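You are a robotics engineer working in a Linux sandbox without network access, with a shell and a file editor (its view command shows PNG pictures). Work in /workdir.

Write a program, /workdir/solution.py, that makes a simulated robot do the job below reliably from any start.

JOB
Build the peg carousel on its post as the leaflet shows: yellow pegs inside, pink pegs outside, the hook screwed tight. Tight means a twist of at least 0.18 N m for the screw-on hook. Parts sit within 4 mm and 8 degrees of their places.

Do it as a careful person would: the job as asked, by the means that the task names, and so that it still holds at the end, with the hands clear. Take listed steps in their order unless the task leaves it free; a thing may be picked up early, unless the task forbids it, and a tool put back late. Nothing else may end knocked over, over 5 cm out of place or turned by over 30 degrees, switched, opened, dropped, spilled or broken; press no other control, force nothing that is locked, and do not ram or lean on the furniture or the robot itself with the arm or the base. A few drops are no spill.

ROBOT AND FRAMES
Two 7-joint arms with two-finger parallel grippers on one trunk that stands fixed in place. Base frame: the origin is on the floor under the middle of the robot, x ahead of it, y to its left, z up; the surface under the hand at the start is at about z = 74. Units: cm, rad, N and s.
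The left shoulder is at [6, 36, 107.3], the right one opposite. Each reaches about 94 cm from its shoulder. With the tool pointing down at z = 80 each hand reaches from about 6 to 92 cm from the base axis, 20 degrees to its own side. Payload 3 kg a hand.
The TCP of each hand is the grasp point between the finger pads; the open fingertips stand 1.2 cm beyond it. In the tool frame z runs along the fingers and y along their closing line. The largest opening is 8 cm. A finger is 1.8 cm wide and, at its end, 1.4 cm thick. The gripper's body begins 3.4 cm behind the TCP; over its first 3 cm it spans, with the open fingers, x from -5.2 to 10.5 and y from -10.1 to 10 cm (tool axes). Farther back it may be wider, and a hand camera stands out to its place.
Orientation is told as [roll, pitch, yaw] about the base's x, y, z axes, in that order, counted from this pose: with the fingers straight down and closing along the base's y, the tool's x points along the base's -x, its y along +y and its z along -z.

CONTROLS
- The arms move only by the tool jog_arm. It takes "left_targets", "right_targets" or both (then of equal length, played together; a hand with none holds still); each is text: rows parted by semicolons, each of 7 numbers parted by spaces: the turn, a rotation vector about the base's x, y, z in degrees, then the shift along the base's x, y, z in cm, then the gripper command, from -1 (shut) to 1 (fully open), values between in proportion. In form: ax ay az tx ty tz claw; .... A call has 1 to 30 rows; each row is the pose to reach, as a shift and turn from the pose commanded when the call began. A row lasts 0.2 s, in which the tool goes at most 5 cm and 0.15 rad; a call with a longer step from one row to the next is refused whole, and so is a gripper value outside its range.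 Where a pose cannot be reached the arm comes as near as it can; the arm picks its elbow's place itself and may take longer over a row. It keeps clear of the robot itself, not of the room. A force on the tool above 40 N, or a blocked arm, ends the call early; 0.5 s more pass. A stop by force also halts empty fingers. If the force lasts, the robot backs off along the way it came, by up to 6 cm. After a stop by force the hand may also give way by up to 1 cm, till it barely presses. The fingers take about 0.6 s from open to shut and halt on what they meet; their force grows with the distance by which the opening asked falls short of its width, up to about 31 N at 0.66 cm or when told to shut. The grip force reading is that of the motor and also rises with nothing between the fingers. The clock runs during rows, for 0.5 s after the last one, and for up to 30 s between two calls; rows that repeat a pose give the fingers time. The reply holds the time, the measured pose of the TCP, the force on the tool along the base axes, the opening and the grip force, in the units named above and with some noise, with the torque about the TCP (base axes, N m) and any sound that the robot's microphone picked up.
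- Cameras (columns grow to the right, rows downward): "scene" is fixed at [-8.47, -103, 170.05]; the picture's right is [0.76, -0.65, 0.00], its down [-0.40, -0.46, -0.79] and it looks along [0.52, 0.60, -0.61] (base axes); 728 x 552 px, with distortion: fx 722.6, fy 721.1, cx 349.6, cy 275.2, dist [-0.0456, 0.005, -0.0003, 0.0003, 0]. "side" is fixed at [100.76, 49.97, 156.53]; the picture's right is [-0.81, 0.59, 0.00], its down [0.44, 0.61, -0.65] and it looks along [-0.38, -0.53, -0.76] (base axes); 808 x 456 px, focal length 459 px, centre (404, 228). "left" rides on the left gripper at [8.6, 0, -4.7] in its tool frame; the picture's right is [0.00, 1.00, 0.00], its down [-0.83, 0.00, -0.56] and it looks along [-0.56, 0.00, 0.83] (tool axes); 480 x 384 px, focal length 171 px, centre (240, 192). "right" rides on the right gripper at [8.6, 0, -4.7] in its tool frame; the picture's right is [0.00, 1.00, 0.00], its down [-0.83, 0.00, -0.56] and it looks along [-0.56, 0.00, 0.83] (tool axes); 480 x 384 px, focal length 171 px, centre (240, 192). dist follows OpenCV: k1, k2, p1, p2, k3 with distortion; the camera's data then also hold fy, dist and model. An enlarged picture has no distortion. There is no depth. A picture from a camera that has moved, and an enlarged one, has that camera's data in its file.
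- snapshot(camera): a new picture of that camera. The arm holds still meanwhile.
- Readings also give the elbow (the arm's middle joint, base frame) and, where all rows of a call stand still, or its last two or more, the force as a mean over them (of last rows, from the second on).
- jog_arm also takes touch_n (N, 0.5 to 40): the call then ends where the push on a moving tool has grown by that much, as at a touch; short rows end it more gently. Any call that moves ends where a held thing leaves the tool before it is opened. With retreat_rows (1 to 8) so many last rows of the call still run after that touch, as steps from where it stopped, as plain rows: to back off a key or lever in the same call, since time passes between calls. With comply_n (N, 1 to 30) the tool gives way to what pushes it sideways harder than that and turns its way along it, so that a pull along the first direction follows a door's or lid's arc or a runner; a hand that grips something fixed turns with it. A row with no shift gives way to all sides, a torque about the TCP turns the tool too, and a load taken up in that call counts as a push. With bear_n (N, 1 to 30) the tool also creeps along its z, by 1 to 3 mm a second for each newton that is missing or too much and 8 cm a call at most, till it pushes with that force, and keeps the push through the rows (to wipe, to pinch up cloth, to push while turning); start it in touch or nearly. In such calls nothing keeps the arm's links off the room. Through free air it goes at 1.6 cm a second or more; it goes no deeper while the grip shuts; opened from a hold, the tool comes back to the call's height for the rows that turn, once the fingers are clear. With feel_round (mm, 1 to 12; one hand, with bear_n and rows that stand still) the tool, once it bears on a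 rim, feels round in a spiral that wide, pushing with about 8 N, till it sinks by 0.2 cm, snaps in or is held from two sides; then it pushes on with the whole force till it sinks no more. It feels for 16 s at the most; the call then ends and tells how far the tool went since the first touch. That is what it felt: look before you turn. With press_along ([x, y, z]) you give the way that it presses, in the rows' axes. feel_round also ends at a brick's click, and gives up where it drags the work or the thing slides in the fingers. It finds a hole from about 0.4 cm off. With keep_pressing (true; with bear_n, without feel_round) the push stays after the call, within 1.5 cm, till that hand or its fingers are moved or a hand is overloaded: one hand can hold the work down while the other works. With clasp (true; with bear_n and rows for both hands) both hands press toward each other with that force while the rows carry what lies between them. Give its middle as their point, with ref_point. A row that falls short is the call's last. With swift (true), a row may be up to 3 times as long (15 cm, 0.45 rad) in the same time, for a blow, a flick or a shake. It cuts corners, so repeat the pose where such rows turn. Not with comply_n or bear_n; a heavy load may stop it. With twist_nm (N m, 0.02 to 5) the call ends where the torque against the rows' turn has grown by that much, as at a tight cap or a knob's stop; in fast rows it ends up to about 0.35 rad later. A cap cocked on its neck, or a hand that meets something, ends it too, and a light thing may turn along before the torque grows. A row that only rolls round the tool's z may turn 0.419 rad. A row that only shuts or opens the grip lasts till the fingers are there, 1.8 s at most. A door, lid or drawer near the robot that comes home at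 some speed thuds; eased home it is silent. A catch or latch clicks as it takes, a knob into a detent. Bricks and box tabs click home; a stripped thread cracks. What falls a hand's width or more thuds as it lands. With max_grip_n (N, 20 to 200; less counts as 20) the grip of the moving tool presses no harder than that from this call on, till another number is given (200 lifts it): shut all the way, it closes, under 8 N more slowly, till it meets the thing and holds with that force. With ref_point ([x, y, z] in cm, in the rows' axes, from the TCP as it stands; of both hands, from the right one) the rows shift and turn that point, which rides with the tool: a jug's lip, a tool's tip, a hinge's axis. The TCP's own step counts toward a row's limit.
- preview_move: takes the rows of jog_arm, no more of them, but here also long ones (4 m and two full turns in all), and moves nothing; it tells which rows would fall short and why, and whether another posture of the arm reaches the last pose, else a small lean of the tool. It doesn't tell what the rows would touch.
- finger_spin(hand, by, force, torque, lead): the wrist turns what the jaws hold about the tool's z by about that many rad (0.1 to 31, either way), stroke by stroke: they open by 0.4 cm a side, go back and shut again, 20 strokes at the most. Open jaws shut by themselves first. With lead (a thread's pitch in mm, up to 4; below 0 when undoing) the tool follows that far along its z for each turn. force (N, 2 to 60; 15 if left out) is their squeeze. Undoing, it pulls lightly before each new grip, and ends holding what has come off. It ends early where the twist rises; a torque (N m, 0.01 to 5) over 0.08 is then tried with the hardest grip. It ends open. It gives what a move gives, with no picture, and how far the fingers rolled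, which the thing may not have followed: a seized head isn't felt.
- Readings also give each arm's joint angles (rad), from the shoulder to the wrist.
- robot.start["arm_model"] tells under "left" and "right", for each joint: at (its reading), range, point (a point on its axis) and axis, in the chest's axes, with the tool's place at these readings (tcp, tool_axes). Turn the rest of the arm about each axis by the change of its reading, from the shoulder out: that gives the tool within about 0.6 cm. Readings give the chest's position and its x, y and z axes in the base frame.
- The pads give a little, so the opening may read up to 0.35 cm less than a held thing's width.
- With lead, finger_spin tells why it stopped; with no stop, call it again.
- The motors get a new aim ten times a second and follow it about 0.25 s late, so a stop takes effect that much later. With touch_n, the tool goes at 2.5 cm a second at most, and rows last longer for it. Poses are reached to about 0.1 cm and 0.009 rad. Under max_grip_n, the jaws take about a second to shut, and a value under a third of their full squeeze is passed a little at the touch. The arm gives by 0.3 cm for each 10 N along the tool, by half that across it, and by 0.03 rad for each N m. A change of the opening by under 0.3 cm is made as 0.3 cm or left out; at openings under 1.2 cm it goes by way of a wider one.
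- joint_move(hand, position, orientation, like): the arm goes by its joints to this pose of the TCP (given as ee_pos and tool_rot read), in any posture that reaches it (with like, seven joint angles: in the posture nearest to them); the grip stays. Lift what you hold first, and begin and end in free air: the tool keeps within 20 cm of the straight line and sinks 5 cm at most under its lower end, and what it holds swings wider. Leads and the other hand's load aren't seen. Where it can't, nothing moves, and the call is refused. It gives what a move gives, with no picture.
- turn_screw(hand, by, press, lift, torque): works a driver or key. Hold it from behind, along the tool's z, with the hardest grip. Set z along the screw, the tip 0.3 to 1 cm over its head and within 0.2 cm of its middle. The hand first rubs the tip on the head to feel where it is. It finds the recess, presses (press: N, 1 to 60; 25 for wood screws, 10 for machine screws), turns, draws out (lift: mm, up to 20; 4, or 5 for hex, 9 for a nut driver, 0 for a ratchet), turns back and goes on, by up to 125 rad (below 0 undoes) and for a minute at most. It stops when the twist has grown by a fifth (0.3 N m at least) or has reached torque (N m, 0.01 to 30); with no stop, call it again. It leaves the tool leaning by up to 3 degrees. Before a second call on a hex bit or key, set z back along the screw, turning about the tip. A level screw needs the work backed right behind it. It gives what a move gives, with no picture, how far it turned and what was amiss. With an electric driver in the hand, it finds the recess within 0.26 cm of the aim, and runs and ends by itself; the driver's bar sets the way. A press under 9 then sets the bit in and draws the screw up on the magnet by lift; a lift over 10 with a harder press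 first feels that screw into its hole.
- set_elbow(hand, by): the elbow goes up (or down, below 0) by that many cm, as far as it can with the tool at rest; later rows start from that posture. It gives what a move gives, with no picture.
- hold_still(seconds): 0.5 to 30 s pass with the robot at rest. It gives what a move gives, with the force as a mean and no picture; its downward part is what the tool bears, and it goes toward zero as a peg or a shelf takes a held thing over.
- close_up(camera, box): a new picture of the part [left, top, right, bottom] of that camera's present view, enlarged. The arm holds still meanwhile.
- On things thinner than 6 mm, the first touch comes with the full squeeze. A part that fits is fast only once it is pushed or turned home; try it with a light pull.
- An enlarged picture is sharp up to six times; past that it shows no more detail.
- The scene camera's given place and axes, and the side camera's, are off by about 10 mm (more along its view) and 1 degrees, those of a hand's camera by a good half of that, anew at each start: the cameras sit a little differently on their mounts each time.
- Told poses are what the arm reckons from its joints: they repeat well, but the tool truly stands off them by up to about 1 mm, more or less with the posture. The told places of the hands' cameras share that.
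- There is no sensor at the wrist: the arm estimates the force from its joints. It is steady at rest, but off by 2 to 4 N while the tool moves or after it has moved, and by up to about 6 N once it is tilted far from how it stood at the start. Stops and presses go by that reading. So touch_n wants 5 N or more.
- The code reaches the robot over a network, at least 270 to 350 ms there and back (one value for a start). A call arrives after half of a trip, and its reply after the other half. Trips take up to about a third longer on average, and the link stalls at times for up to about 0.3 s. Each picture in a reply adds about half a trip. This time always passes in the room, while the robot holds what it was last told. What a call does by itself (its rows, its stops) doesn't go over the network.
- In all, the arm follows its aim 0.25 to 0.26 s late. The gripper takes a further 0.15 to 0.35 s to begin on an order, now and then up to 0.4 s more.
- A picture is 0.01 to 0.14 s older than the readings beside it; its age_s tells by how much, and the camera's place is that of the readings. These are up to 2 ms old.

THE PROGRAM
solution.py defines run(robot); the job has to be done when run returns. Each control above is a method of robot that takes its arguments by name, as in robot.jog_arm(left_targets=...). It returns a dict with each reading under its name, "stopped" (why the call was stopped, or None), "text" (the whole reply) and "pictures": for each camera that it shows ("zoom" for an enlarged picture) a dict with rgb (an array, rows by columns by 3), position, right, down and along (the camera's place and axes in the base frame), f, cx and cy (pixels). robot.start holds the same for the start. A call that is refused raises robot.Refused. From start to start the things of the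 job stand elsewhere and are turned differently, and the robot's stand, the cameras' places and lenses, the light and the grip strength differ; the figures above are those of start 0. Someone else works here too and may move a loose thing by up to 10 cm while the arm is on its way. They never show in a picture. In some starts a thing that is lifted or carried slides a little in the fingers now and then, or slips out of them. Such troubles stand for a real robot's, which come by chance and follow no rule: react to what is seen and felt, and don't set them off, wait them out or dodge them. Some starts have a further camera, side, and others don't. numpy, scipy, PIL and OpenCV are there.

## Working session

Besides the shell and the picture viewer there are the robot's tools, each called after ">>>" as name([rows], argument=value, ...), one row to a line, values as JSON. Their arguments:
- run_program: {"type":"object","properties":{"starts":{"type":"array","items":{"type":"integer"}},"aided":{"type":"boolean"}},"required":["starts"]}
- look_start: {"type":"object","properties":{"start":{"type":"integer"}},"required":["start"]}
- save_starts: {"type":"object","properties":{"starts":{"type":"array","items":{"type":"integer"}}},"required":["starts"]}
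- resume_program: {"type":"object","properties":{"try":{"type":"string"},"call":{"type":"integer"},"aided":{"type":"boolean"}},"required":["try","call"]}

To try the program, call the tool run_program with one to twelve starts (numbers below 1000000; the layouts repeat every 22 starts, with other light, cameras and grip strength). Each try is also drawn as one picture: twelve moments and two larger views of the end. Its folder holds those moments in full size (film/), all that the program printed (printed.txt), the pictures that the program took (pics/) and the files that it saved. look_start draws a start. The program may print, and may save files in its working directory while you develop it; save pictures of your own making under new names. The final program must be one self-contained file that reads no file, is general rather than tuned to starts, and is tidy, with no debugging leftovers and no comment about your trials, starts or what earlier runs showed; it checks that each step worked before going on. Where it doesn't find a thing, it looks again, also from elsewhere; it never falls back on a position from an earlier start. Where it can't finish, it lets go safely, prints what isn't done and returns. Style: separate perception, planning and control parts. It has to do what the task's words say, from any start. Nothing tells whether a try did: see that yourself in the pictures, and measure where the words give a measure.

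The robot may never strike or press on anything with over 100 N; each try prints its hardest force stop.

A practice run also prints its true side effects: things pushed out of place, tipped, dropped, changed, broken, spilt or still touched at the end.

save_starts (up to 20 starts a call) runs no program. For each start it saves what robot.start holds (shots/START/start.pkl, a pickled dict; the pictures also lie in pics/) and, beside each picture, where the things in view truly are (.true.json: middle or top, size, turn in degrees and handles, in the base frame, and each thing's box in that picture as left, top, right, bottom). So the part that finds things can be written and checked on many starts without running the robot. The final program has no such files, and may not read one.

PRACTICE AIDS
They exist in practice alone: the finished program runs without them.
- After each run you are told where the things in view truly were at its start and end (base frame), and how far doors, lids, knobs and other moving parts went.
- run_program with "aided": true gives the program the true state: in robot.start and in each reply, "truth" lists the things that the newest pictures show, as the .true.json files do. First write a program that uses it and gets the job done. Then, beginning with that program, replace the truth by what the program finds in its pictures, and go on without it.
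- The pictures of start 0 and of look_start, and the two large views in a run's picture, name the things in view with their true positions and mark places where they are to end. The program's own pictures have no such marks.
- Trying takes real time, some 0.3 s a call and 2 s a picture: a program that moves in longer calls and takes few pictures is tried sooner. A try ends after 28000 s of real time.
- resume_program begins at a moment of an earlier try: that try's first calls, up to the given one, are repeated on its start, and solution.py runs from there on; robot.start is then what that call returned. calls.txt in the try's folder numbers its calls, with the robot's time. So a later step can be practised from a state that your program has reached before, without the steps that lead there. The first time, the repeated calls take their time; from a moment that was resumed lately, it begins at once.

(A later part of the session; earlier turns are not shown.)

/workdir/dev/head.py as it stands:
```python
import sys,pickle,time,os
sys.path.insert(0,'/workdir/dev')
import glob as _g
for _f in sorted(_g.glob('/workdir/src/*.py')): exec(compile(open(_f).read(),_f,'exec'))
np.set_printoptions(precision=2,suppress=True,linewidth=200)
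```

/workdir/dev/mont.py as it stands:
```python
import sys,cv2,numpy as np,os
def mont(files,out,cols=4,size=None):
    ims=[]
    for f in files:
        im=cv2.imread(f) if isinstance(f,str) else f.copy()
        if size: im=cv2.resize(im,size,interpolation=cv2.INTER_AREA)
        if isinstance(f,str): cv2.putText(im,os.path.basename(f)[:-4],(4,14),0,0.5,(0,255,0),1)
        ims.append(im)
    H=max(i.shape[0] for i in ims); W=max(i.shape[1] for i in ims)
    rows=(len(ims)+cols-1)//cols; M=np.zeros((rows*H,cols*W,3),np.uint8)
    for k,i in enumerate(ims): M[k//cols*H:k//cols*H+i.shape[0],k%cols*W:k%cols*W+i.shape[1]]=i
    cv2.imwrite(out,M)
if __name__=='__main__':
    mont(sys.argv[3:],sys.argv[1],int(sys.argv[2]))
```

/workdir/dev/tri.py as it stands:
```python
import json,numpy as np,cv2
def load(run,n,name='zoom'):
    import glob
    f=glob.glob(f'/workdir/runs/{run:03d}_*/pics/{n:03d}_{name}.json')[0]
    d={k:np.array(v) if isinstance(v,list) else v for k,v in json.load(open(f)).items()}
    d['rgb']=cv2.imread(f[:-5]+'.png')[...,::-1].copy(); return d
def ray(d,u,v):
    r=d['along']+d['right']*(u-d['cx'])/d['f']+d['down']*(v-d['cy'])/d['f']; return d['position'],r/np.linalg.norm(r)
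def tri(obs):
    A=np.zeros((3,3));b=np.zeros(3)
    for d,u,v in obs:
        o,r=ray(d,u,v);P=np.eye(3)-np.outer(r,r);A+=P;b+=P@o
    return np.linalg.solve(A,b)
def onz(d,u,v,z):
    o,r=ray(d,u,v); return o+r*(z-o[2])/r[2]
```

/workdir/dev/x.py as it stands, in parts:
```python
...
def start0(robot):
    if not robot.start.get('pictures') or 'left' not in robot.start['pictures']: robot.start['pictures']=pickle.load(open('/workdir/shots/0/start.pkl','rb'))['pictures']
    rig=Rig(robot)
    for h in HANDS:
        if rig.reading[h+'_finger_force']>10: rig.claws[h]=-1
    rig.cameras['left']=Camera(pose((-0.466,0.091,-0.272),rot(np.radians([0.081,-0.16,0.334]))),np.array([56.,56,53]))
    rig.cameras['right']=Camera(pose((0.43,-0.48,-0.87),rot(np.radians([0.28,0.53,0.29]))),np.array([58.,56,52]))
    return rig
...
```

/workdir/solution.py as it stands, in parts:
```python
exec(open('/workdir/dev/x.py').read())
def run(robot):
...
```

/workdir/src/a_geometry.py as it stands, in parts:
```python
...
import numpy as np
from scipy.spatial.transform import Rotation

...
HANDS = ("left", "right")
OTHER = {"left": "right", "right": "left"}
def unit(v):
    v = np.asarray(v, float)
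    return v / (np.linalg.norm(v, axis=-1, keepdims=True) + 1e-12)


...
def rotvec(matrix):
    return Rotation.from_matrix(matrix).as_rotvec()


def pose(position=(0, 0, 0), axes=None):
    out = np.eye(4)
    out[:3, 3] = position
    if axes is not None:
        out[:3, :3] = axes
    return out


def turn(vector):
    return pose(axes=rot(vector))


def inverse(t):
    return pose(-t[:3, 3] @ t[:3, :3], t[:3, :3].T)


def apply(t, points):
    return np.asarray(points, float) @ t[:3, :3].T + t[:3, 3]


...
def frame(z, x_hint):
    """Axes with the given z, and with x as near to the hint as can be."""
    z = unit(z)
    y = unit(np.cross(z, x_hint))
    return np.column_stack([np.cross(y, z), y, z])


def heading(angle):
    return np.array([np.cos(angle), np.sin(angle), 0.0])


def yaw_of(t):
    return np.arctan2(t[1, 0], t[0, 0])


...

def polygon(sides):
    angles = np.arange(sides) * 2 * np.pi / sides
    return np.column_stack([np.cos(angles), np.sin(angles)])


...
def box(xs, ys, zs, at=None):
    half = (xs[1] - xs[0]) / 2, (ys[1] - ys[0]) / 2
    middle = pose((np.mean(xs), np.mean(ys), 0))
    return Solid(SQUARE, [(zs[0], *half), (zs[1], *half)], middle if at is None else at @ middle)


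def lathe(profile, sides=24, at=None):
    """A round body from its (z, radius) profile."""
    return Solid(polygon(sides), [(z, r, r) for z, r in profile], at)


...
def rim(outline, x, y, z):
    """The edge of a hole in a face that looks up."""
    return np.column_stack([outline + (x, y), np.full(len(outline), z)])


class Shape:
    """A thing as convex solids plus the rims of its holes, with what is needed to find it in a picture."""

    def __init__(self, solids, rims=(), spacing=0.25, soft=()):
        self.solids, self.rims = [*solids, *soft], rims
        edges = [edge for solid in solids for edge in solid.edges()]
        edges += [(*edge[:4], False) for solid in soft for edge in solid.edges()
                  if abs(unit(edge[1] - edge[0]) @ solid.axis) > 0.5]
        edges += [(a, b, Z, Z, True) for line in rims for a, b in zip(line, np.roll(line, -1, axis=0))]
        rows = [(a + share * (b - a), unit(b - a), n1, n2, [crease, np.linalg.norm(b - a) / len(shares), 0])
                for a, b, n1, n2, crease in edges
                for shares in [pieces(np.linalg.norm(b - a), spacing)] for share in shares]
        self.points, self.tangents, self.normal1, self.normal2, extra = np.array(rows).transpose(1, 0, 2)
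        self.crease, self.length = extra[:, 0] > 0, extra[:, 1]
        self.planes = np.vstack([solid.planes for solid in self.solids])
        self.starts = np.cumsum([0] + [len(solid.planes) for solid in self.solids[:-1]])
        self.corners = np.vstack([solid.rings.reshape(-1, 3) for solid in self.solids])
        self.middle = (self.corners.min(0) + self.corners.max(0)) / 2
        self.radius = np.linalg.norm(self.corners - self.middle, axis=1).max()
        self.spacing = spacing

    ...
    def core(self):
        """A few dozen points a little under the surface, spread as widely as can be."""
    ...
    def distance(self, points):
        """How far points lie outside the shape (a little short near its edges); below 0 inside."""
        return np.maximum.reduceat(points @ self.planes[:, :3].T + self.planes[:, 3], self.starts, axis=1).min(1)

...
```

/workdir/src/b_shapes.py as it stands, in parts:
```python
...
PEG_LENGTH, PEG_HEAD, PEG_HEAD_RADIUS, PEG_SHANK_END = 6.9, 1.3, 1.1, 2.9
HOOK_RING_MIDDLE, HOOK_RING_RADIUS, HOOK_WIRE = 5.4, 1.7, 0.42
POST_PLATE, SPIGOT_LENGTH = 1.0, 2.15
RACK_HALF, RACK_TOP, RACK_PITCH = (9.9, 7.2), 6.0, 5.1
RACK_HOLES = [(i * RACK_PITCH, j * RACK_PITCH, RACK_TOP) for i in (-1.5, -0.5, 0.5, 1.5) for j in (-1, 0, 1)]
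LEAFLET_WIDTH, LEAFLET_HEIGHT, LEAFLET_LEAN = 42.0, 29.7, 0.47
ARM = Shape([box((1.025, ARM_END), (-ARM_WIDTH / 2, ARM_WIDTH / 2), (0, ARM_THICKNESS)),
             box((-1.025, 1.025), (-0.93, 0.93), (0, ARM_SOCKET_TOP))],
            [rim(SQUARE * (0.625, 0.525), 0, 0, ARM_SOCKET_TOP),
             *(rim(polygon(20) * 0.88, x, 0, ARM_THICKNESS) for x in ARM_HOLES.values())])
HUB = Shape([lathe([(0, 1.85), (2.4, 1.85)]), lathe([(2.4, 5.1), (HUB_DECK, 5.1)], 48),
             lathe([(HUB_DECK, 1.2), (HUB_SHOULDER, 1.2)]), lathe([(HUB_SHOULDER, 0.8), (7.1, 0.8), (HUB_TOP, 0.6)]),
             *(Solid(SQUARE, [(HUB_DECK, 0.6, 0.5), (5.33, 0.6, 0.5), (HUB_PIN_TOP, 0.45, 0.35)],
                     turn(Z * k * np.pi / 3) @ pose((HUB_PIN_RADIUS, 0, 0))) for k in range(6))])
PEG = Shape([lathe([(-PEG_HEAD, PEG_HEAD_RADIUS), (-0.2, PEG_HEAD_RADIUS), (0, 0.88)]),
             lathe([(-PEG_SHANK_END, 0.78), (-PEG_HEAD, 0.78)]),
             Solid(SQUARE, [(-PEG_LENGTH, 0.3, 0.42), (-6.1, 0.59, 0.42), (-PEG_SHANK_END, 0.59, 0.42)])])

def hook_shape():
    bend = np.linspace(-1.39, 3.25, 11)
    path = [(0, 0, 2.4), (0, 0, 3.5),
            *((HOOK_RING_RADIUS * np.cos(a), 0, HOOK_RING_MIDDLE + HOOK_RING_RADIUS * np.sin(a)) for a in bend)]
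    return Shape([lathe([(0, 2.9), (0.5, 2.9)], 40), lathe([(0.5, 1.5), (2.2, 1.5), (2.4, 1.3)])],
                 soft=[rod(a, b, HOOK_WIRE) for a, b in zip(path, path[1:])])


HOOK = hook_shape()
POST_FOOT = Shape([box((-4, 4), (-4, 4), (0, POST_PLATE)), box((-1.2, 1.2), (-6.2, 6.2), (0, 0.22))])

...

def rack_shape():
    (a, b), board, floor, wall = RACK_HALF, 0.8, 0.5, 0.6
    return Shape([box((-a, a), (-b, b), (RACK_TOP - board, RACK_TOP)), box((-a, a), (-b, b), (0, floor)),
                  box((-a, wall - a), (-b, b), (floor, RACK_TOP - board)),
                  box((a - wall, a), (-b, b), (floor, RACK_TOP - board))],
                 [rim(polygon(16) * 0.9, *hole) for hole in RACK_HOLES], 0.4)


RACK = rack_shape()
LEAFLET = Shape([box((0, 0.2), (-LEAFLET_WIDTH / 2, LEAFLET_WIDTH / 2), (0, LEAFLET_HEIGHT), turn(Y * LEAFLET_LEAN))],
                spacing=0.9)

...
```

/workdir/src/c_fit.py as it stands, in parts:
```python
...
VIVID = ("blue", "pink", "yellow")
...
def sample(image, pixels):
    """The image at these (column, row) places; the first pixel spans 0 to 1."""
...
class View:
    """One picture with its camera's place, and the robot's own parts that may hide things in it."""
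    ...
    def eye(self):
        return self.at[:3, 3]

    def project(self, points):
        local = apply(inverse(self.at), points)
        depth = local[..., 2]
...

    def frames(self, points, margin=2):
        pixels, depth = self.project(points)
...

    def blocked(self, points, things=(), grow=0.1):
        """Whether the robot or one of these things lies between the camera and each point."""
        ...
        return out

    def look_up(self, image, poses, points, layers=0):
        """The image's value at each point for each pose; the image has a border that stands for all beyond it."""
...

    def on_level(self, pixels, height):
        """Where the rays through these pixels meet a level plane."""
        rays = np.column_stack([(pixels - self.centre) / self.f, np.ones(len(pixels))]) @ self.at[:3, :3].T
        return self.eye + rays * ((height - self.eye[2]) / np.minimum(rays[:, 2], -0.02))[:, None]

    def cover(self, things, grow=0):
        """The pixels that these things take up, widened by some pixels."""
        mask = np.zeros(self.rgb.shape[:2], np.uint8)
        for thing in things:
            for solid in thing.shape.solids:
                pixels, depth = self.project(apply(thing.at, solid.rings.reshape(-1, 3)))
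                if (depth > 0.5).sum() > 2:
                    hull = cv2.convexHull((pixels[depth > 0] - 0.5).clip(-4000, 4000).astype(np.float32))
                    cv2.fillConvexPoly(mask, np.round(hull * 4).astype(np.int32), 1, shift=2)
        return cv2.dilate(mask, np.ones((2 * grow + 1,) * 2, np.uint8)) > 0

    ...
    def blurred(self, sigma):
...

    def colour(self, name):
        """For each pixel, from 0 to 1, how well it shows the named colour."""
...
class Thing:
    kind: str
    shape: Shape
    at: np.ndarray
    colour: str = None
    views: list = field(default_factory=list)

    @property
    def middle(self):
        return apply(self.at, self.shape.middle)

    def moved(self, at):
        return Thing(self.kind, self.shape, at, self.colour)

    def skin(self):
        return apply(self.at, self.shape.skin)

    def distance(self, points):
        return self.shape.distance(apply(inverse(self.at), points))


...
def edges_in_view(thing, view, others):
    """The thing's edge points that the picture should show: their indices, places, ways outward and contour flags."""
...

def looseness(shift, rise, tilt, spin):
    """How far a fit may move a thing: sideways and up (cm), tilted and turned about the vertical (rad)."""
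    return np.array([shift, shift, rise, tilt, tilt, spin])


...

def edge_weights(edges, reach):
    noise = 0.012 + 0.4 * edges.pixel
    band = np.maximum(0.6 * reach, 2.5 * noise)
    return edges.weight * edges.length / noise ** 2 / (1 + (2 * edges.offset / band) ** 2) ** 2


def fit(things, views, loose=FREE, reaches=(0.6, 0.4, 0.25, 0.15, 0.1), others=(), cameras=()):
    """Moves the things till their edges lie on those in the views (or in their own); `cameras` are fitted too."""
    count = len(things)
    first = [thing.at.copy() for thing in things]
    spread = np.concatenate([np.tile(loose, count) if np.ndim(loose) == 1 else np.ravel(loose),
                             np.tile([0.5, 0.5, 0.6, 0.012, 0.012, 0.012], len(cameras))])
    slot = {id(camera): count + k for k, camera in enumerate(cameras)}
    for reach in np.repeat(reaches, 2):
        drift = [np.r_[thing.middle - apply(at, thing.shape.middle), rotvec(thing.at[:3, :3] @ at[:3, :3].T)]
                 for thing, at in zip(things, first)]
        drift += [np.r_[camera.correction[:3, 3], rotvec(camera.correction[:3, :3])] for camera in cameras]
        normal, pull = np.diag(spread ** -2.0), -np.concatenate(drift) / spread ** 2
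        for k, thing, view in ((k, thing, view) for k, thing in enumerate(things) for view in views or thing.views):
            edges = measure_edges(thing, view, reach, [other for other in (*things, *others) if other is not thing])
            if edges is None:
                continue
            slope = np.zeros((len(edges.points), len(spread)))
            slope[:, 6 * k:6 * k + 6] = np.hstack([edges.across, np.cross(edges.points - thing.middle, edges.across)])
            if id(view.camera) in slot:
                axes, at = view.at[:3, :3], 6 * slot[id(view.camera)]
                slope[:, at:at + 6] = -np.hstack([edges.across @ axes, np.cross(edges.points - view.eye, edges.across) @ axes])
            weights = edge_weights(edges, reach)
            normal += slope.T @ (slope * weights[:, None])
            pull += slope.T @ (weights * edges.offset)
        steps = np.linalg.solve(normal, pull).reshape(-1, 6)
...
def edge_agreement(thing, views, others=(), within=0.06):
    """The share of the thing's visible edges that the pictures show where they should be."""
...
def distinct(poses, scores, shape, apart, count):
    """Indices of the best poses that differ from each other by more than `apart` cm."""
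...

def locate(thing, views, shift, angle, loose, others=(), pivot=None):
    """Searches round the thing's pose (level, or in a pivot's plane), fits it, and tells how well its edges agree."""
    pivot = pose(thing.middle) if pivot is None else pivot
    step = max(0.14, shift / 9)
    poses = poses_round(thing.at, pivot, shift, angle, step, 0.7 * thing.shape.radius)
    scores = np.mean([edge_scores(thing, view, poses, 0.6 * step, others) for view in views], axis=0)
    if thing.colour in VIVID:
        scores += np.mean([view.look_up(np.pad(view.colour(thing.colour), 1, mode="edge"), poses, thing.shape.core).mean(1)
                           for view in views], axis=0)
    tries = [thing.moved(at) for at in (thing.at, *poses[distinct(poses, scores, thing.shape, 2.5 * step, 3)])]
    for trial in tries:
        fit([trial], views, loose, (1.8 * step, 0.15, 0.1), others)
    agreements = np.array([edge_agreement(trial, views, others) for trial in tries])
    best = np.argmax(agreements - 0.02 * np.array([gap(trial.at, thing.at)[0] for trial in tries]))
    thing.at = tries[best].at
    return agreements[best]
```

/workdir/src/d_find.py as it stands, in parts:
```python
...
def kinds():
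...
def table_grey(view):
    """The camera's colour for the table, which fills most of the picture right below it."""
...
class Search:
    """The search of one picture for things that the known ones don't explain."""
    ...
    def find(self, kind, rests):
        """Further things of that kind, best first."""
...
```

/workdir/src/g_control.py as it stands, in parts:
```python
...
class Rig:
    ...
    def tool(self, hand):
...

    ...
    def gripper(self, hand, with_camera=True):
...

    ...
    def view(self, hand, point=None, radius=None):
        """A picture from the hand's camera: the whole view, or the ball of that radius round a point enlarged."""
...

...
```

View /workdir/dev/m.png

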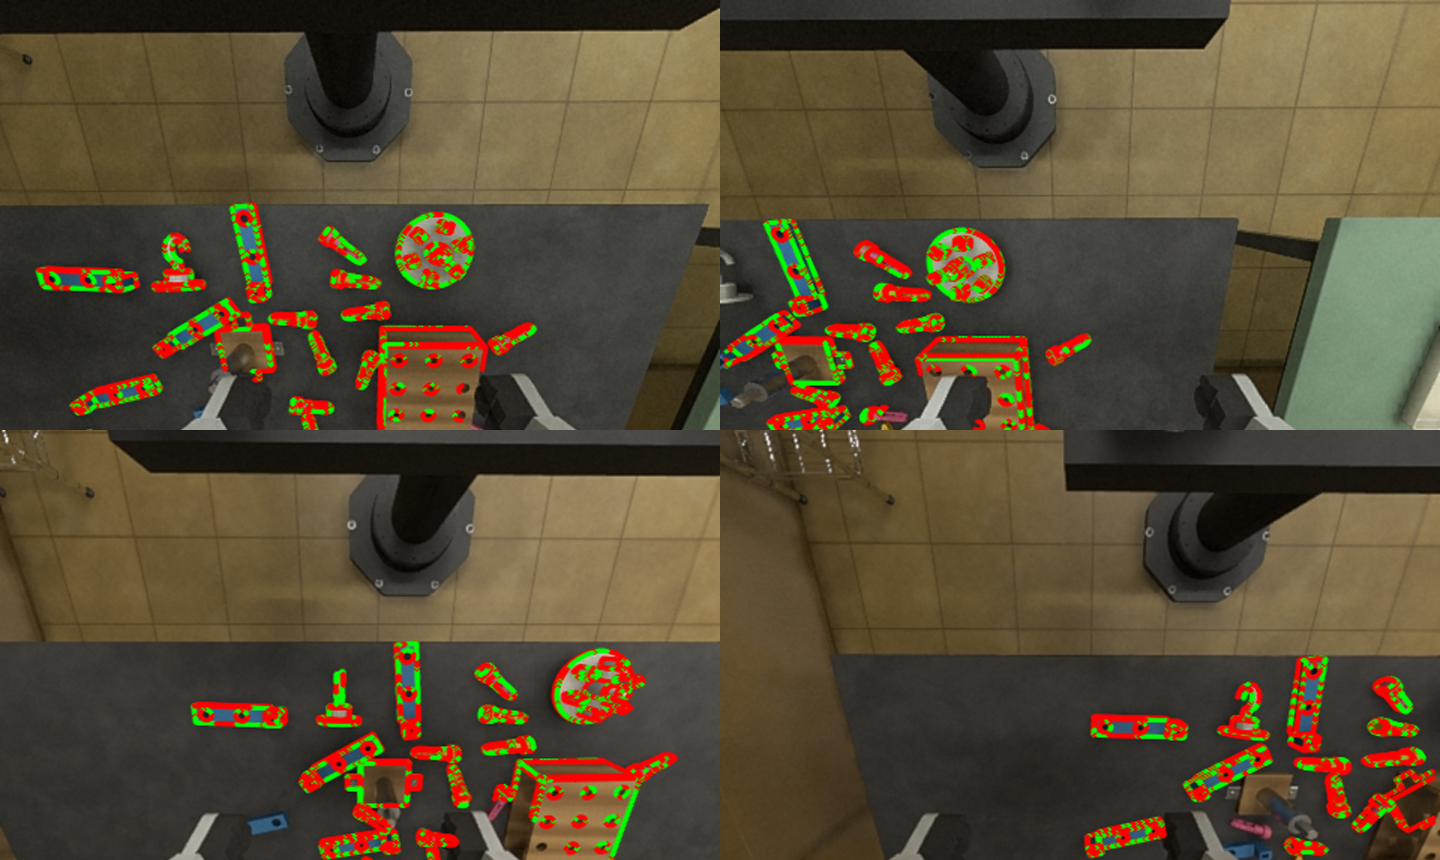

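```bash
cd /workdir; cat >> dev/x.py <<'E'
def outline(view,things,scale=1.5,others=(),label=False):
    im=cv2.resize(view.rgb[...,::-1].copy(),None,fx=scale,fy=scale,interpolation=cv2.INTER_CUBIC)
    for t in things:
        i,p,_,_=edges_in_view(t,view,[o for o in (*things,*others) if o is not t])
        for u in view.project(p)[0]*scale: im[int(u[1]),int(u[0])]=(0,255,0)
    return im
class Fake:
    def __init__(s,n): s.start=pickle.load(open(f'/workdir/shots/{n}/start.pkl','rb'))
E
cat > dev/t.py <<'E'
exec(open('/workdir/dev/x.py').read())
ims=[]
for n in range(22):
    r=Fake(n); rig=Rig(r); line=f'{n} {rig.tool("left")[:3,3].round()} {rig.tool("right")[:3,3].round()} {r.start["chest position"]}'
    for h in HANDS:
        v=View(r.start['pictures'][h],rig.cameras[h],[rig.gripper(h,False),rig.gripper(OTHER[h])]); rig.cameras[h].grey=table_grey(v)
        S=Search(v,[]); line+=' |'
        for k in list(kinds().values())[:3]:
            for t in S.find(k,k.usual): line+=' %s %.0f,%.0f,%.0f'%(k.name[0],*t.at[:2,3],np.degrees(yaw_of(t.at)))
        if n in(0,3,7,20): ims.append(outline(v,S.known,1))
    print(line)
mont(ims,'dev/m.png',4)
E
python3 dev/t.py
```

```text
0 [ 64.  15. 109.] [ 63. -31. 108.] [0.0, 0.0, 107.31] | l 89,-18,2 r 69,16,0 p 63,-14,-179 | l 90,-20,0 r 67,16,89 p 79,-90,90
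1 [ 54.  29. 111.] [ 57. -22. 108.] [0.02, -0.02, 107.32] | l 97,-15,0 r 75,20,179 p 69,-11,180 | l 95,-14,-1 r 74,19,177 p 68,-10,0
2 [ 51.  26. 113.] [ 57. -29. 103.] [-0.02, -0.01, 107.3] | l 84,-2,-4 r 64,24,-180 p 58,-5,-180 | l 85,-2,-5 p 69,22,-88
3 [ 33.   3. 112.] [ 49. -48. 107.] [0.01, -0.0, 107.29] | l 82,-22,-12 r 63,4,-1 p 43,50,-16 | l 83,-25,-10 r 63,5,17 p 59,-24,-0
4 [ 58.  28. 108.] [ 60. -34. 109.] [0.01, 0.01, 107.29] | l 87,-11,-2 r 68,9,1 p 63,-21,-179 | l 87,-10,-1 r 66,12,89 p 63,-20,-180
5 [ 58.  39. 112.] [ 64. -16. 107.] [-0.0, 0.01, 107.29] | l 77,-23,-5 r 110,25,91 p 67,33,-90 | l 80,-12,-4 p 109,32,-175
6 [ 63.  22. 104.] [ 45. -33. 109.] [-0.0, -0.01, 107.29] | l 89,-12,4 r 69,10,0 p 55,55,134 | l 90,-14,4 r 70,9,1 p 64,-21,-180
7 [ 54.  23. 111.] [ 57. -25. 110.] [-0.01, 0.01, 107.31] | l 90,-7,-7 r 70,15,179 p 52,59,177 | l 91,-8,-7 r 69,17,-180 p 64,-15,-176
8 [ 56.  31. 107.] [ 50. -15. 112.] [0.01, -0.01, 107.29] | l 92,-24,-2 r 74,15,-0 p 67,-13,1 | l 98,9,-3 r 75,16,1 p 70,-14,0
9 [ 55.  20. 113.] [ 54. -18. 108.] [-0.0, 0.0, 107.31] | l 80,-10,5 r 60,20,-0 p 45,63,-94 | l 79,-11,4 r 58,21,0 p 107,38,2
10 [ 54.  22. 103.] [ 57. -32. 112.] [0.0, -0.0, 107.29] | l 66,-22,5 p 55,13,-92 | l 68,-21,5 r 104,37,1 p 56,6,-95
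11 [ 67.  13. 104.] [ 47. -41. 105.] [0.0, -0.01, 107.3] | l 85,-24,-2 r 64,10,180 p 58,-20,180 | l 86,-25,-2 r 65,12,-2 p 59,-20,179
12 [ 41.   4. 110.] [ 41. -41. 110.] [-0.01, 0.0, 107.32] | l 82,-17,-4 r 63,5,180 p 44,51,171 | l 97,-16,-9 r 64,7,1 p 58,-24,1
13 [ 44.  30. 105.] [ 41.  -4. 107.] [0.01, -0.01, 107.31] | r 69,30,-180 p 63,-0,-179 | l 90,-4,-4 r 70,32,178 p 64,0,179
14 [ 48.  27. 107.] [ 64. -22. 110.] [-0.01, -0.0, 107.3] | l 80,-24,-5 r 59,10,-180 p 53,-20,-1 | l 80,-22,-6 r 111,28,91 p 55,7,-90
15 [ 62.  -2. 103.] [ 41. -42. 110.] [0.01, -0.01, 107.3] | l 71,-29,-5 r 104,-6,176 p 55,-4,-90 | l 70,-30,-6 r 49,0,0 p 43,-30,179
16 [ 62.  30. 113.] [ 64. -28. 105.] [-0.01, -0.01, 107.3] | l 83,-5,-7 r 64,26,-0 p 67,69,-90 | l 83,-8,-8 r 89,-82,-3 p 75,-79,-88
17 [ 47.  26. 109.] [ 58. -17. 113.] [0.0, -0.01, 107.31] | l 88,-15,8 r 64,25,-179 p 58,-5,2 | l 86,-10,-3 r 64,26,0 p 58,-5,180
18 [ 51.  22. 104.] [ 48. -23. 106.] [-0.0, -0.02, 107.31] | r 69,21,-180 p 64,-9,1 | l 88,-17,-4 r 69,20,-180 p 63,-10,1
19 [ 49.  20. 110.] [ 52. -21. 112.] [-0.0, -0.0, 107.31] | l 81,-4,0 r 58,20,-0 p 57,66,-2 | l 81,-4,3 r 59,21,-0 p 107,44,-170
20 [ 44.  36. 113.] [ 41.  -4. 109.] [-0.01, 0.0, 107.29] | l 71,7,2 r 50,40,0 p 44,10,0 | l 70,7,1 r 48,36,0 p 42,10,-180
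21 [ 64.  27. 105.] [ 61. -15. 112.] [0.01, 0.0, 107.31] | l 84,2,4 r 65,25,-1 p 59,-5,1 | l 83,2,3 r 62,27,-0 p 57,-4,-180
```

View /workdir/dev/m.png

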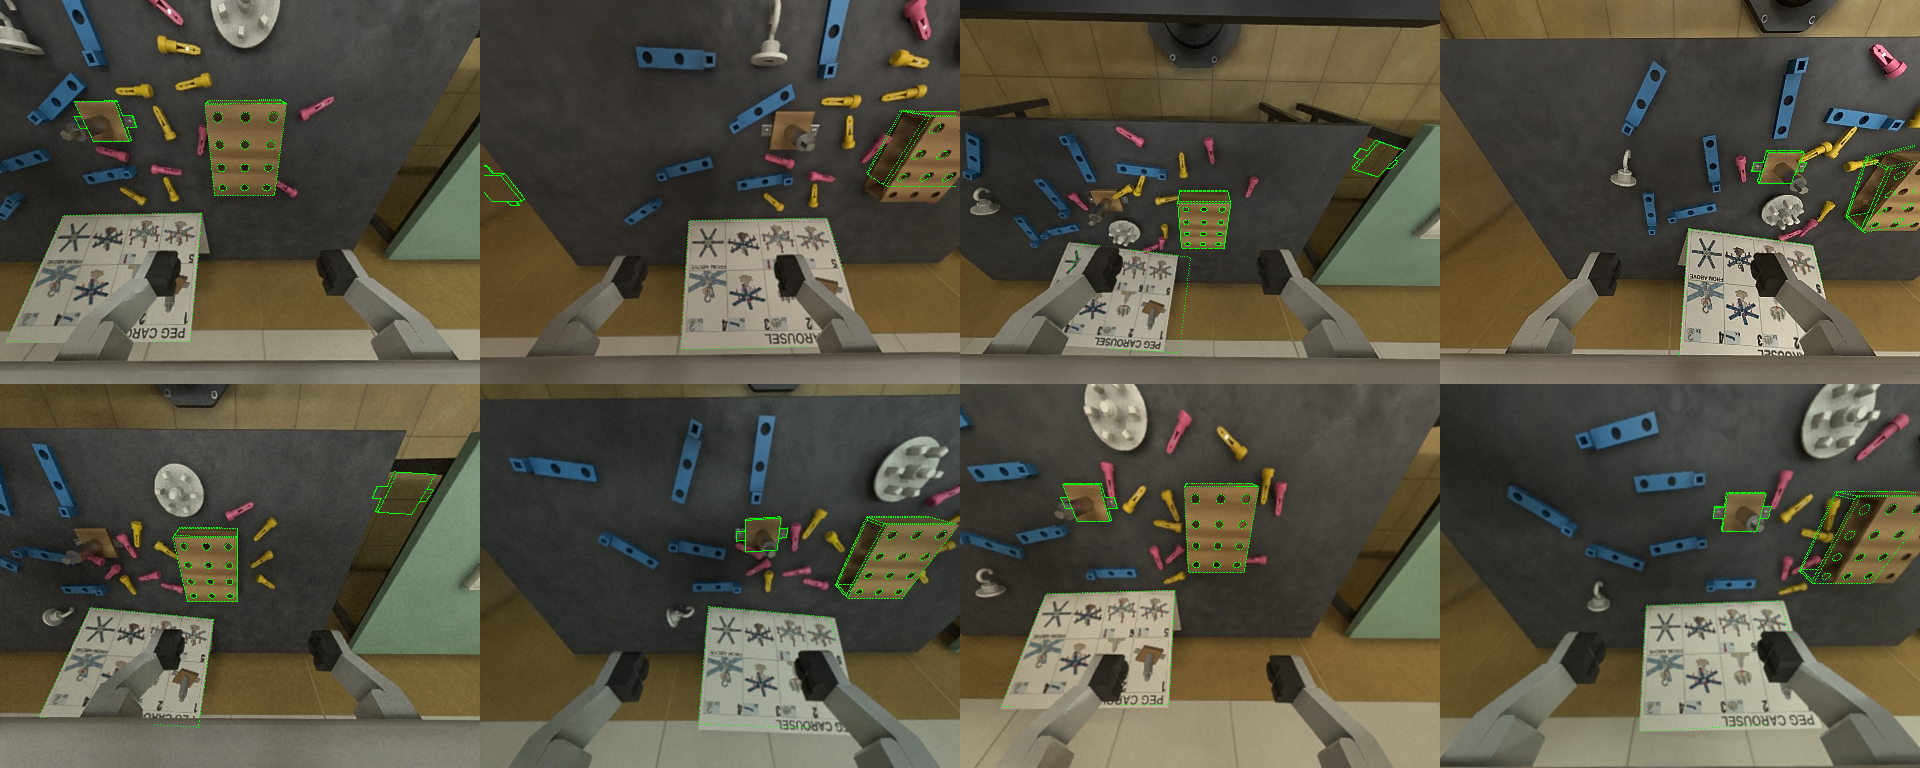

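```bash
cd /workdir
python3 - <<'E'
s=open('src/c_fit.py').read()
a=s.index('def looseness('); b=s.index('def edge_weights(')
s=s[:a]+'''def leeway(shifts, turns, axes=np.eye(3)):
    """How far a fit may move a thing along and about some axes, as a covariance."""
    both = np.kron(np.eye(2), axes)
    return both @ np.diag(np.square([*shifts, *turns])) @ both.T


STANDING = leeway((1, 1, 0.01), (0.001, 0.001, 0.3))
LYING = leeway((1, 1, 0.05), (0.015, 0.015, 0.3))
LEANING = leeway((1, 1, 1), (0.3, 0.3, 0.3))
MOUNT_LEEWAY = leeway((0.5, 0.5, 0.6), (0.012, 0.012, 0.012))


'''+s[b:]
a=s.index('def fit('); b=s.index('        for k, thing, view in')
s=s[:a]+'''def fit(things, views, leeways, reaches, others=(), cameras=()):
    """Moves the things till their edges lie on those in the views (or in their own); `cameras` are fitted too."""
    count = len(things)
    first = [thing.at.copy() for thing in things]
    spreads = [room + np.outer(*[np.r_[0, 0, 0, thing.at[:3, 2]]] * 2) * thing.shape.rolls for thing, room in zip(things, leeways)]
    belief = np.linalg.inv(block_diag(*spreads, *[MOUNT_LEEWAY] * len(cameras)))
    slot = {id(camera): count + k for k, camera in enumerate(cameras)}
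    for reach in np.repeat(reaches, 2):
        drift = [np.r_[thing.middle - apply(at, thing.shape.middle), rotvec(thing.at[:3, :3] @ at[:3, :3].T)]
                 for thing, at in zip(things, first)]
        drift += [np.r_[camera.correction[:3, 3], rotvec(camera.correction[:3, :3])] for camera in cameras]
        normal, pull = belief.copy(), -belief @ np.concatenate(drift)
'''+s[b:]
s=s.replace("len(spread)))","len(pull)))").replace("fit([trial], views, loose, (","fit([trial], views, [room], (").replace("angle, loose, others","angle, room, others")
s=s.replace('''    views: list = field(default_factory=list)
''','''    views: list = field(default_factory=list)
    state: str = "loose"
''')
s=s.replace('''    tries = [thing.moved(at) for at in (thing.at, *poses[distinct(poses, scores, thing.shape, 2.5 * step, 3)])]
''','''    starts = [thing.at, *poses[distinct(poses, scores, thing.shape, 2.5 * step, 3)]]
    tries = [thing.moved(at) for at in (*starts, *(starts[1] @ turn(Z * roll) for roll in rolls))]
''').replace("others=(), pivot=None):","others=(), pivot=None, rolls=()):")
open('src/c_fit.py','w').write(s)
s=open('src/a_geometry.py').read()
s=s.replace("from scipy.spatial.transform","from scipy.linalg import block_diag\nfrom scipy.spatial import cKDTree\nfrom scipy.spatial.transform")
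s=s.replace("spacing=0.25, soft=()):\n        self.solids, self.rims = [*solids, *soft], rims","spacing=0.25, soft=(), rolls=False):\n        self.solids, self.rims, self.rolls = [*solids, *soft], rims, rolls")
s=s.replace('''def polygon(sides):
    angles = np.arange(sides) * 2 * np.pi / sides
''','''def all_round(count, share=1.0):
    return np.arange(count) * 2 * np.pi * share / count


def polygon(sides):
    angles = all_round(sides)
''')
open('src/a_geometry.py','w').write(s)
s=open('src/b_shapes.py').read()
s=s.replace("(-PEG_SHANK_END, 0.59, 0.42)])])","(-PEG_SHANK_END, 0.59, 0.42)])], rolls=True)").replace("zip(path, path[1:])])","zip(path, path[1:])], rolls=True)")
a=s.index('POST_FOOT ='); b=s.index('def rack_shape')
s=s[:a]+'''PLATE = box((-4, 4), (-4, 4), (0, POST_PLATE))
COLUMN = [lathe([(POST_PLATE, 1.6), (POST_SHOULDER, 1.6)]),
          lathe([(POST_SHOULDER, 0.92), (POST_SHOULDER + SPIGOT_LENGTH - 0.28, 0.92), (POST_SHOULDER + SPIGOT_LENGTH, 0.7)], 6)]
POST = Shape([PLATE, box((-1.2, 1.2), (-6.2, 6.2), (0, 0.22)), *COLUMN])


'''+s[b:]
s=s.replace("POST_PLATE, SPIGOT_LENGTH = 1.0, 2.15","POST_PLATE, POST_SHOULDER, SPIGOT_LENGTH = 1.0, 8.6, 2.15")
s=s.replace('''LEAFLET = Shape([box((0, 0.2), (-LEAFLET_WIDTH / 2, LEAFLET_WIDTH / 2), (0, LEAFLET_HEIGHT), turn(Y * LEAFLET_LEAN))],
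                spacing=0.9)''','''LEAFLET = Shape([box((0, 0.2), (-LEAFLET_WIDTH / 2, LEAFLET_WIDTH / 2), (0, LEAFLET_HEIGHT), turn(Y * LEAFLET_LEAN))],
                spacing=0.8)''')
open('src/b_shapes.py','w').write(s)
E
cat > src/d_find.py <<'E'


# ======================================================================================================================
# Perception, part 2: finding the things on the table and keeping track of them
# ======================================================================================================================

TABLE = 74.0


def resting(shape, down, play=0.0):
    """The pose on the table with that side of the shape down, after it has tipped by up to `play` along its z."""
    down = unit(down)
    downs = unit(down + np.tan(np.linspace(-play, play, 201))[:, None] * unit(Z - down * down[2]))
    heights = ((shape.corners - shape.middle) @ downs.T).max(0)
    axes = frame(-downs[heights.argmin()], Z if abs(down[2]) < 0.9 else X).T
    return pose(Z * (TABLE + heights.min()) - axes @ shape.middle, axes)


@dataclass(eq=False)
class Kind:
    """How to find things of one kind: how many there are, what shows their colour, and how they may rest."""
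    name: str
    shape: Shape
    colour: str
    count: int
    anchor: tuple
    step: float
    headings: np.ndarray
    room: np.ndarray
    usual: list
    rare: list = ()
    play: float = 0.12
    rolls: tuple = ()
    coloured: np.ndarray = None

    def __post_init__(self):
        self.coloured = self.shape.core if self.coloured is None else self.coloured

    def surround(self, rest):
        """Points on the table round a thing that rests so, in its own frame."""
        corners = apply(rest, self.shape.corners)
        foot, ways = corners[corners[:, 2] < TABLE + 8, :2], polygon(24)
        ring = foot[(foot @ ways.T).argmax(0)] + 1.2 * ways
        lengths = np.r_[0, np.linalg.norm(np.roll(ring, -1, axis=0) - ring, axis=1).cumsum()]
        even = [np.interp(all_round(32) / (2 * np.pi) * lengths[-1], lengths, np.r_[line, line[0]]) for line in ring.T]
        ring = np.column_stack([*even, np.full(32, TABLE)])
        return apply(inverse(rest), ring[ring[:, 0] < 0] if self.name == "leaflet" else ring)


@lru_cache(None)
def kinds():
    def rolled(shape, angles, lean=0.0):
        return [resting(shape, heading(angle) + lean * Z, 0.45) for angle in angles]

    upright = [pose(Z * TABLE)]
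    peg = dict(anchor=(0, 0, -2.2), step=0.4, headings=all_round(24), room=LYING, usual=rolled(PEG, [np.pi / 2]),
               rare=[resting(PEG, Z)], rolls=(0.8, 1.57, 2.35))
    return {kind.name: kind for kind in [
        Kind("leaflet", LEAFLET, "white", 1, (1.5, 0, 3), 1.2, np.linspace(-0.25, 0.25, 11), STANDING, upright, play=0.05),
        Kind("rack", RACK, "wood", 1, (0, 2.5, 5.5), 1.0, all_round(24, 0.5), STANDING, upright),
        Kind("post", POST, "wood", 1, (3, 3, 0.5), 0.6, all_round(24), STANDING, upright,
             coloured=Shape([PLATE], [rim(polygon(8) * 2.4, 0, 0, 0)]).core),
        Kind("hub", HUB, "white", 1, (0, 0, 2.7), 0.5, all_round(24), LYING, upright,
             [*rolled(HUB, [0, np.pi / 6], 1.0), *rolled(HUB, [0], -1.0), resting(HUB, 0.55 * heading(np.pi / 6) + Z)], 0.55),
        Kind("arm", ARM, "blue", 6, (8, 0, 0.6), 0.5, all_round(48), LYING, upright,
             [resting(ARM, Y), resting(ARM, -Y), resting(ARM, Z + 0.14 * X)]),
        Kind("hook", HOOK, "white", 1, (0, 0, 1.4), 0.45, all_round(24), LYING, rolled(HOOK, all_round(8)), upright),
        Kind("yellow peg", PEG, "yellow", 6, **peg),
        Kind("pink peg", PEG, "pink", 6, **peg)]}


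def table_grey(view):
    """The camera's colour for the table, which fills most of the picture right below it."""
    places = np.array(list(itertools.product(np.arange(0, 22.0, 0.5), np.arange(-18, 18.0, 0.5), [0])))
    colours = sample(view.blurred(1.4), view.project(places + (*view.eye[:2], TABLE))[0])
    shares = colours / (colours.sum(1, keepdims=True) + 1)
    plain = colours[np.abs(shares - 1 / 3).max(1) < 0.075]
    return np.median(plain[plain.sum(1) <= np.percentile(plain.sum(1), 75)], axis=0)


def sighting(thing, view, others):
    """The share of the thing that the view takes in, and the share of that which shows the thing's colour."""
    points = apply(thing.at, kinds()[thing.kind].coloured)
    seen = view.frames(points)
    seen[seen] = ~view.blocked(points[seen], [other for other in others if other is not thing])
    return seen.mean(), sample(view.colour(thing.colour), view.project(points[seen])[0]).mean() if seen.any() else 0.0


def best_views(thing, views, others, count):
    """The views that show the thing best."""
    def worth(view):
        seen, shown = sighting(thing, view, others)
        return (seen > 0.3 and shown > 0.45) * seen ** 2 * shown * np.sqrt(view.f) / np.linalg.norm(thing.middle - view.eye)

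    return [view for score, view in sorted(((worth(view), view) for view in views), key=lambda pair: -pair[0])[:count] if score]


class Search:
    """The search of some pictures for things that the known ones don't explain."""

    def __init__(self, views, known):
        self.views, self.known = views, list(known)
        self.weights = [view.sharpness(TABLE) * ~(view.cover(view.blockers, 3) | view.cover(known, 2)) for view in views]

    def add(self, thing):
        self.known.append(thing)
        self.weights = [weight * ~view.cover([thing], 2) for view, weight in zip(self.views, self.weights)]

    def evidence(self, *colours):
        """For each view, its weighted say on these colours as the real part and the weight as the imaginary part."""
        return [np.pad(weight * (sum(view.colour(name) for name in colours).clip(0, 1) + np.complex64(1j)), 1)
                for view, weight in zip(self.views, self.weights)]

    def fused(self, evidence, poses, points):
        """What the views together say of each point for each pose; a half where none of them sees it."""
        total = sum(view.look_up(image, poses, points) for view, image in zip(self.views, evidence))
        return (total.real + 0.02) / (total.imag + 0.04)

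    def candidates(self, kind, rests, places):
        """Poses at which the thing's colour fills its outline, each with the share of table that lies round it."""
        inside, outside = self.evidence(kind.colour), self.evidence("grey", *VIVID)
        found = [(np.empty((0, 4, 4)), np.empty(0))]
        for rest in rests:
            seeds = places[self.fused(inside, pose(Z * apply(rest, kind.anchor)[2])[None], places)[0] > 0.55]
            ring = kind.surround(rest)
            for angle in kind.headings:
                poses = np.tile(turn(Z * angle) @ rest, (len(seeds), 1, 1))
                poses[:, :2, 3] = seeds[:, :2] - poses[:, :2, :3] @ kind.anchor
                poses = poses[self.fused(inside, poses, kind.coloured[:10]).mean(1) > 0.45]
                found.append((poses, self.fused(outside, poses, ring).mean(1)))
        return (np.concatenate(column) for column in zip(*found))

    def find(self, kind, rests, places, most, view_count):
        """Further things of that kind, best first."""
        poses, around = self.candidates(kind, rests, places)
        found = []
        while len(found) < most and len(poses):
            filled = self.fused(self.evidence(kind.colour), poses, kind.coloured).mean(1)
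            scores = filled - 0.4 * (1 - around)
            likely = (filled > 0.6) & (scores > 0.45)
            poses, around, scores = poses[likely], around[likely], scores[likely]
            best = distinct(poses, scores, kind.shape, 0.4 * kind.shape.radius, 3 + len(rests))
            tries = [self.judged(kind, poses[k], scores[k], view_count) for k in best]
            worth, thing = max(tries, key=lambda trial: trial[0], default=(0, None))
            if worth < 0.6:
                break
            self.add(thing)
            found.append(thing)
        return found

    def judged(self, kind, at, score, view_count):
        thing = Thing(kind.name, kind.shape, at, kind.colour)
        thing.views = best_views(thing, self.views, self.known, view_count)
        if not thing.views:
            return 0.0, thing
        others = near(thing, self.known, 12)
        agreement = locate(thing, thing.views, 1.3 * kind.step, kind.play, kind.room, others, rolls=kind.rolls)
        apart = min([other.distance(apply(thing.at, kind.shape.core)).min() for other in others], default=0)
        return 0.75 * agreement + 0.25 * score + 0.3 * min(apart + 0.2, 0), thing


def near(thing, things, within):
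    """The other things that may come within that distance of a thing."""
    return [other for other in things if other is not thing
            and np.linalg.norm(other.middle - thing.middle) < within + other.shape.radius + thing.shape.radius]


class Table:
    """The table's outline, from where the pictures show its grey."""

    def __init__(self, views):
        search = Search(views, [])
        xs, ys = np.arange(15.0, 115), np.arange(-100.0, 100)
        cells = np.array(list(itertools.product(xs, ys, [TABLE])))
        grey = search.fused(search.evidence("grey", *VIVID), pose()[None], cells).reshape(len(xs), len(ys)) > 0.7
        grey = cv2.morphologyEx(grey.astype(np.uint8), cv2.MORPH_OPEN, np.ones((5, 5), np.uint8))
        _, labels, stats, _ = cv2.connectedComponentsWithStats(cv2.dilate(grey, np.ones((3, 3), np.uint8)))
        cells = cells[((labels == 1 + stats[1:, cv2.CC_STAT_AREA].argmax()) & (grey > 0)).ravel(), :2]
        self.low, self.high = np.percentile(cells, (0.3, 99.7), axis=0)

    def margin(self, points):
        """How far inside the outline the points lie."""
        return np.minimum(points[..., :2] - self.low, self.high - points[..., :2]).min(-1)

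    def places(self, step, margin=-2.0):
        xs, ys = (np.arange(low + margin, high - margin, step) for low, high in zip(self.low, self.high))
        return np.stack(np.meshgrid(xs, ys, [0.0]), -1).reshape(-1, 3)


class Scene:
    """What is known of the table and the things."""
    FIXTURES = ("leaflet", "rack", "post")

    def __init__(self):
        self.things, self.table = [], None

    def of(self, kind, state=None):
        return [thing for thing in self.things if thing.kind == kind and state in (None, thing.state)]

    def the(self, kind):
        return self.of(kind)[0]

    def present(self):
        return [thing for thing in self.things if thing.state != "held"]

    def loose_parts(self):
        return [thing for thing in self.things if thing.state == "loose" and thing.kind not in self.FIXTURES]

    def missing(self, names=None):
        return [kind for kind in kinds().values() if kind.name in (names or kinds()) and len(self.of(kind.name)) < kind.count]

    def discover(self, views, names=None, view_count=3):
        """Looks for the things that are not accounted for: first as they mostly rest, then as they seldom do."""
        if not self.missing(names):
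            return
        search = Search(views, self.present())
        for seldom in (False, True):
            for kind in self.missing(names):
                wanted = kind.count - len(self.of(kind.name))
                found = search.find(kind, kind.rare if seldom else kind.usual, self.table.places(kind.step), wanted, view_count)
                self.things += found + (self.racked(search, kind, wanted - len(found)) if kind.shape is PEG else [])

    def racked(self, search, kind, most):
        """Pegs that stand in the rack's holes."""
        found = []
        for rack, hole in itertools.product(self.of("rack"), RACK_HOLES):
            at = rack.at @ pose(hole + Z * PEG_IN_RACK)
            head = PEG.core[PEG.core[:, 2] > -PEG_HEAD]
            others = [thing for thing in search.known if thing is not rack]
            free = all(thing.distance(apply(at, head)).min() > 0 for thing in others)
            over = Search(search.views, [thing for thing in others if thing.middle[2] > TABLE + 3])
            if free and len(found) < most and over.fused(over.evidence(kind.colour), at[None], head).mean() > 0.7:
                peg = Thing(kind.name, PEG, at, kind.colour)
                peg.views = sorted(search.views, key=lambda view: np.linalg.norm(view.eye - peg.middle))[:3]
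                fit([peg], None, [leeway((0.1, 0.1, 0.3), (0.02, 0.02, 0.1))], (0.4, 0.2, 0.1), search.known)
                search.add(peg)
                found.append(peg)
        return found

    def calibrate(self, views, cameras, reaches):
        """Fits how the cameras sit on their mounts, along with the things that the views share."""
        for thing in self.things:
            thing.views = best_views(thing, views, self.things, len(views)) or thing.views
        rooms = [LEANING if thing.shape.rolls and len(thing.views) > 2 else kinds()[thing.kind].room for thing in self.things]
        fit(self.things, None, rooms, reaches, cameras=cameras)

    def review(self, view):
        """Takes in a new picture: follows what has shifted, forgets what is gone and finds it anew."""
        for thing in self.present():
            if thing.state != "loose" or thing.kind in ("leaflet", "post"):
                continue
            others = near(thing, self.present(), 25)
            seen, shown = sighting(thing, view, others)
            sharp = view.f / np.linalg.norm(thing.middle - view.eye) > 3.2
            if seen < 0.5 or not sharp or (shown > 0.5 and edge_agreement(thing, [view], others, 0.15) > 0.6):
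                continue
            trial = thing.moved(thing.at)
            agreement = locate(trial, [view], 1.8, 0.35, kinds()[thing.kind].room, others)
            if agreement > 0.75 and sighting(trial, view, others)[1] > 0.6:
                thing.at, thing.views = trial.at, [view]
            elif shown < 0.45 or (seen > 0.8 and agreement < 0.5):
                self.things.remove(thing)
        self.discover([view])
E
python3 - <<'E'
s=open('/workdir/src/c_fit.py').read()
a=s.index('    def on_level('); b=s.index('    def cover(')
s=s[:a]+'''    def sharpness(self, height):
        """For each pixel, a weight that grows with the detail in which it shows a level plane."""
        columns, rows = ((np.arange(count) + 0.5 - middle) / self.f for count, middle in zip(self.size, self.centre))
        sink = -(self.at[2, 0] * columns + self.at[2, 1] * rows[:, None] + self.at[2, 2])
        per_cm = self.f * np.maximum(sink, 0) / (self.eye[2] - height) / np.sqrt(1 + columns ** 2 + rows[:, None] ** 2)
        return (np.minimum(per_cm, 12) ** 2 / 25).astype(np.float32)

'''+s[b:]
open('/workdir/src/c_fit.py','w').write(s)
s=open('/workdir/src/b_shapes.py').read()
s=s.replace("RACK_HALF, RACK_TOP, RACK_PITCH = (9.9, 7.2), 6.0, 5.1","RACK_HALF, RACK_TOP, RACK_PITCH, PEG_IN_RACK = (9.9, 7.2), 6.0, 5.1, 1.8")
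open('/workdir/src/b_shapes.py','w').write(s)
E
cat > dev/t.py <<'E'
exec(open('/workdir/dev/x.py').read())
ims=[]
for n in range(22):
    r=Fake(n); rig=Rig(r); vs=[]; t0=time.time()
    for h in HANDS:
        v=View(r.start['pictures'][h],rig.cameras[h],[rig.gripper(h,False),rig.gripper(OTHER[h])]); rig.cameras[h].grey=table_grey(v); vs.append(v)
    S=Scene(); S.table=Table(vs); S.discover(vs,S.FIXTURES,1)
    print(n,S.table.low,S.table.high,*[' %s %.0f,%.0f,%.0f'%(t.kind[0],*t.at[:2,3],np.degrees(yaw_of(t.at))) for t in S.things],'%.1fs'%(time.time()-t0))
E
python3 dev/t.py
```

```text
0 [ 45. -85.] [112.  55.]  l 90,-20,2  r 69,16,180 2.8s
1 [ 46. -77.] [114.  59.]  l 96,-14,1  r 75,20,-0  p 68,-10,-180 2.7s
2 [ 34. -73.] [107.  64.]  l 85,-2,-4  r 64,24,180 2.0s
3 [ 35. -93.] [107.  43.]  l 82,-25,-12  r 63,4,-0 2.3s
4 [ 41. -89.] [111.  50.]  l 88,-10,-0  r 68,9,0  p 63,-20,-179 2.4s
5 [ 39. -70.] [103.  69.]  l 80,-12,-4  r 59,30,-0 2.4s
6 [ 41. -90.] [112.  49.]  l 89,-12,4  r 69,10,0 2.1s
7 [ 41. -85.] [113.  55.]  l 91,-8,-7  r 70,15,-0 2.5s
8 [ 46. -84.] [114.  54.]  l 92,0,-6  r 74,15,0  p 69,-14,-88 2.7s
9 [ 36. -80.] [102.  58.]  l 80,-11,3 2.5s
10 [ 38. -88.] [ 92. -13.]  l 68,-21,6 1.7s
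11 [ 35. -91.] [110.  50.]  l 86,-25,-3  r 64,10,-0  p 58,-20,180 1.9s
12 [ 34. -93.] [107.  45.]  l 82,-17,-5  r 63,5,0 2.3s
13 [ 39.95 -70.  ] [112.  71.]  l 89,-15,-8  r 69,30,0  p 64,0,179 2.0s
14 [ 31. -86.] [102.  49.]  l 80,-22,-6  r 59,10,-0  p 53,-19,-180 2.0s
15 [ 23. -99.] [93. 40.]  l 70,-30,-5  r 49,0,1  p 43,-30,180 2.1s
16 [ 43. -74.] [107.  64.]  l 84,-6,-8  r 64,25,-0 2.3s
17 [ 35. -75.] [108.  64.]  l 86,-10,-2  r 64,25,1  p 58,-5,180 2.8s
18 [ 40. -79.] [112.  60.]  l 88,-17,-1  r 69,21,0 2.4s
19 [ 31. -79.] [102.  59.]  l 82,-4,2  r 58,20,-0 2.1s
20 [ 23. -59.] [93. 80.]  l 70,7,3  r 50,40,0 1.8s
21 [ 42. -73.] [106.  62.]  l 83,2,2 2.0s
```

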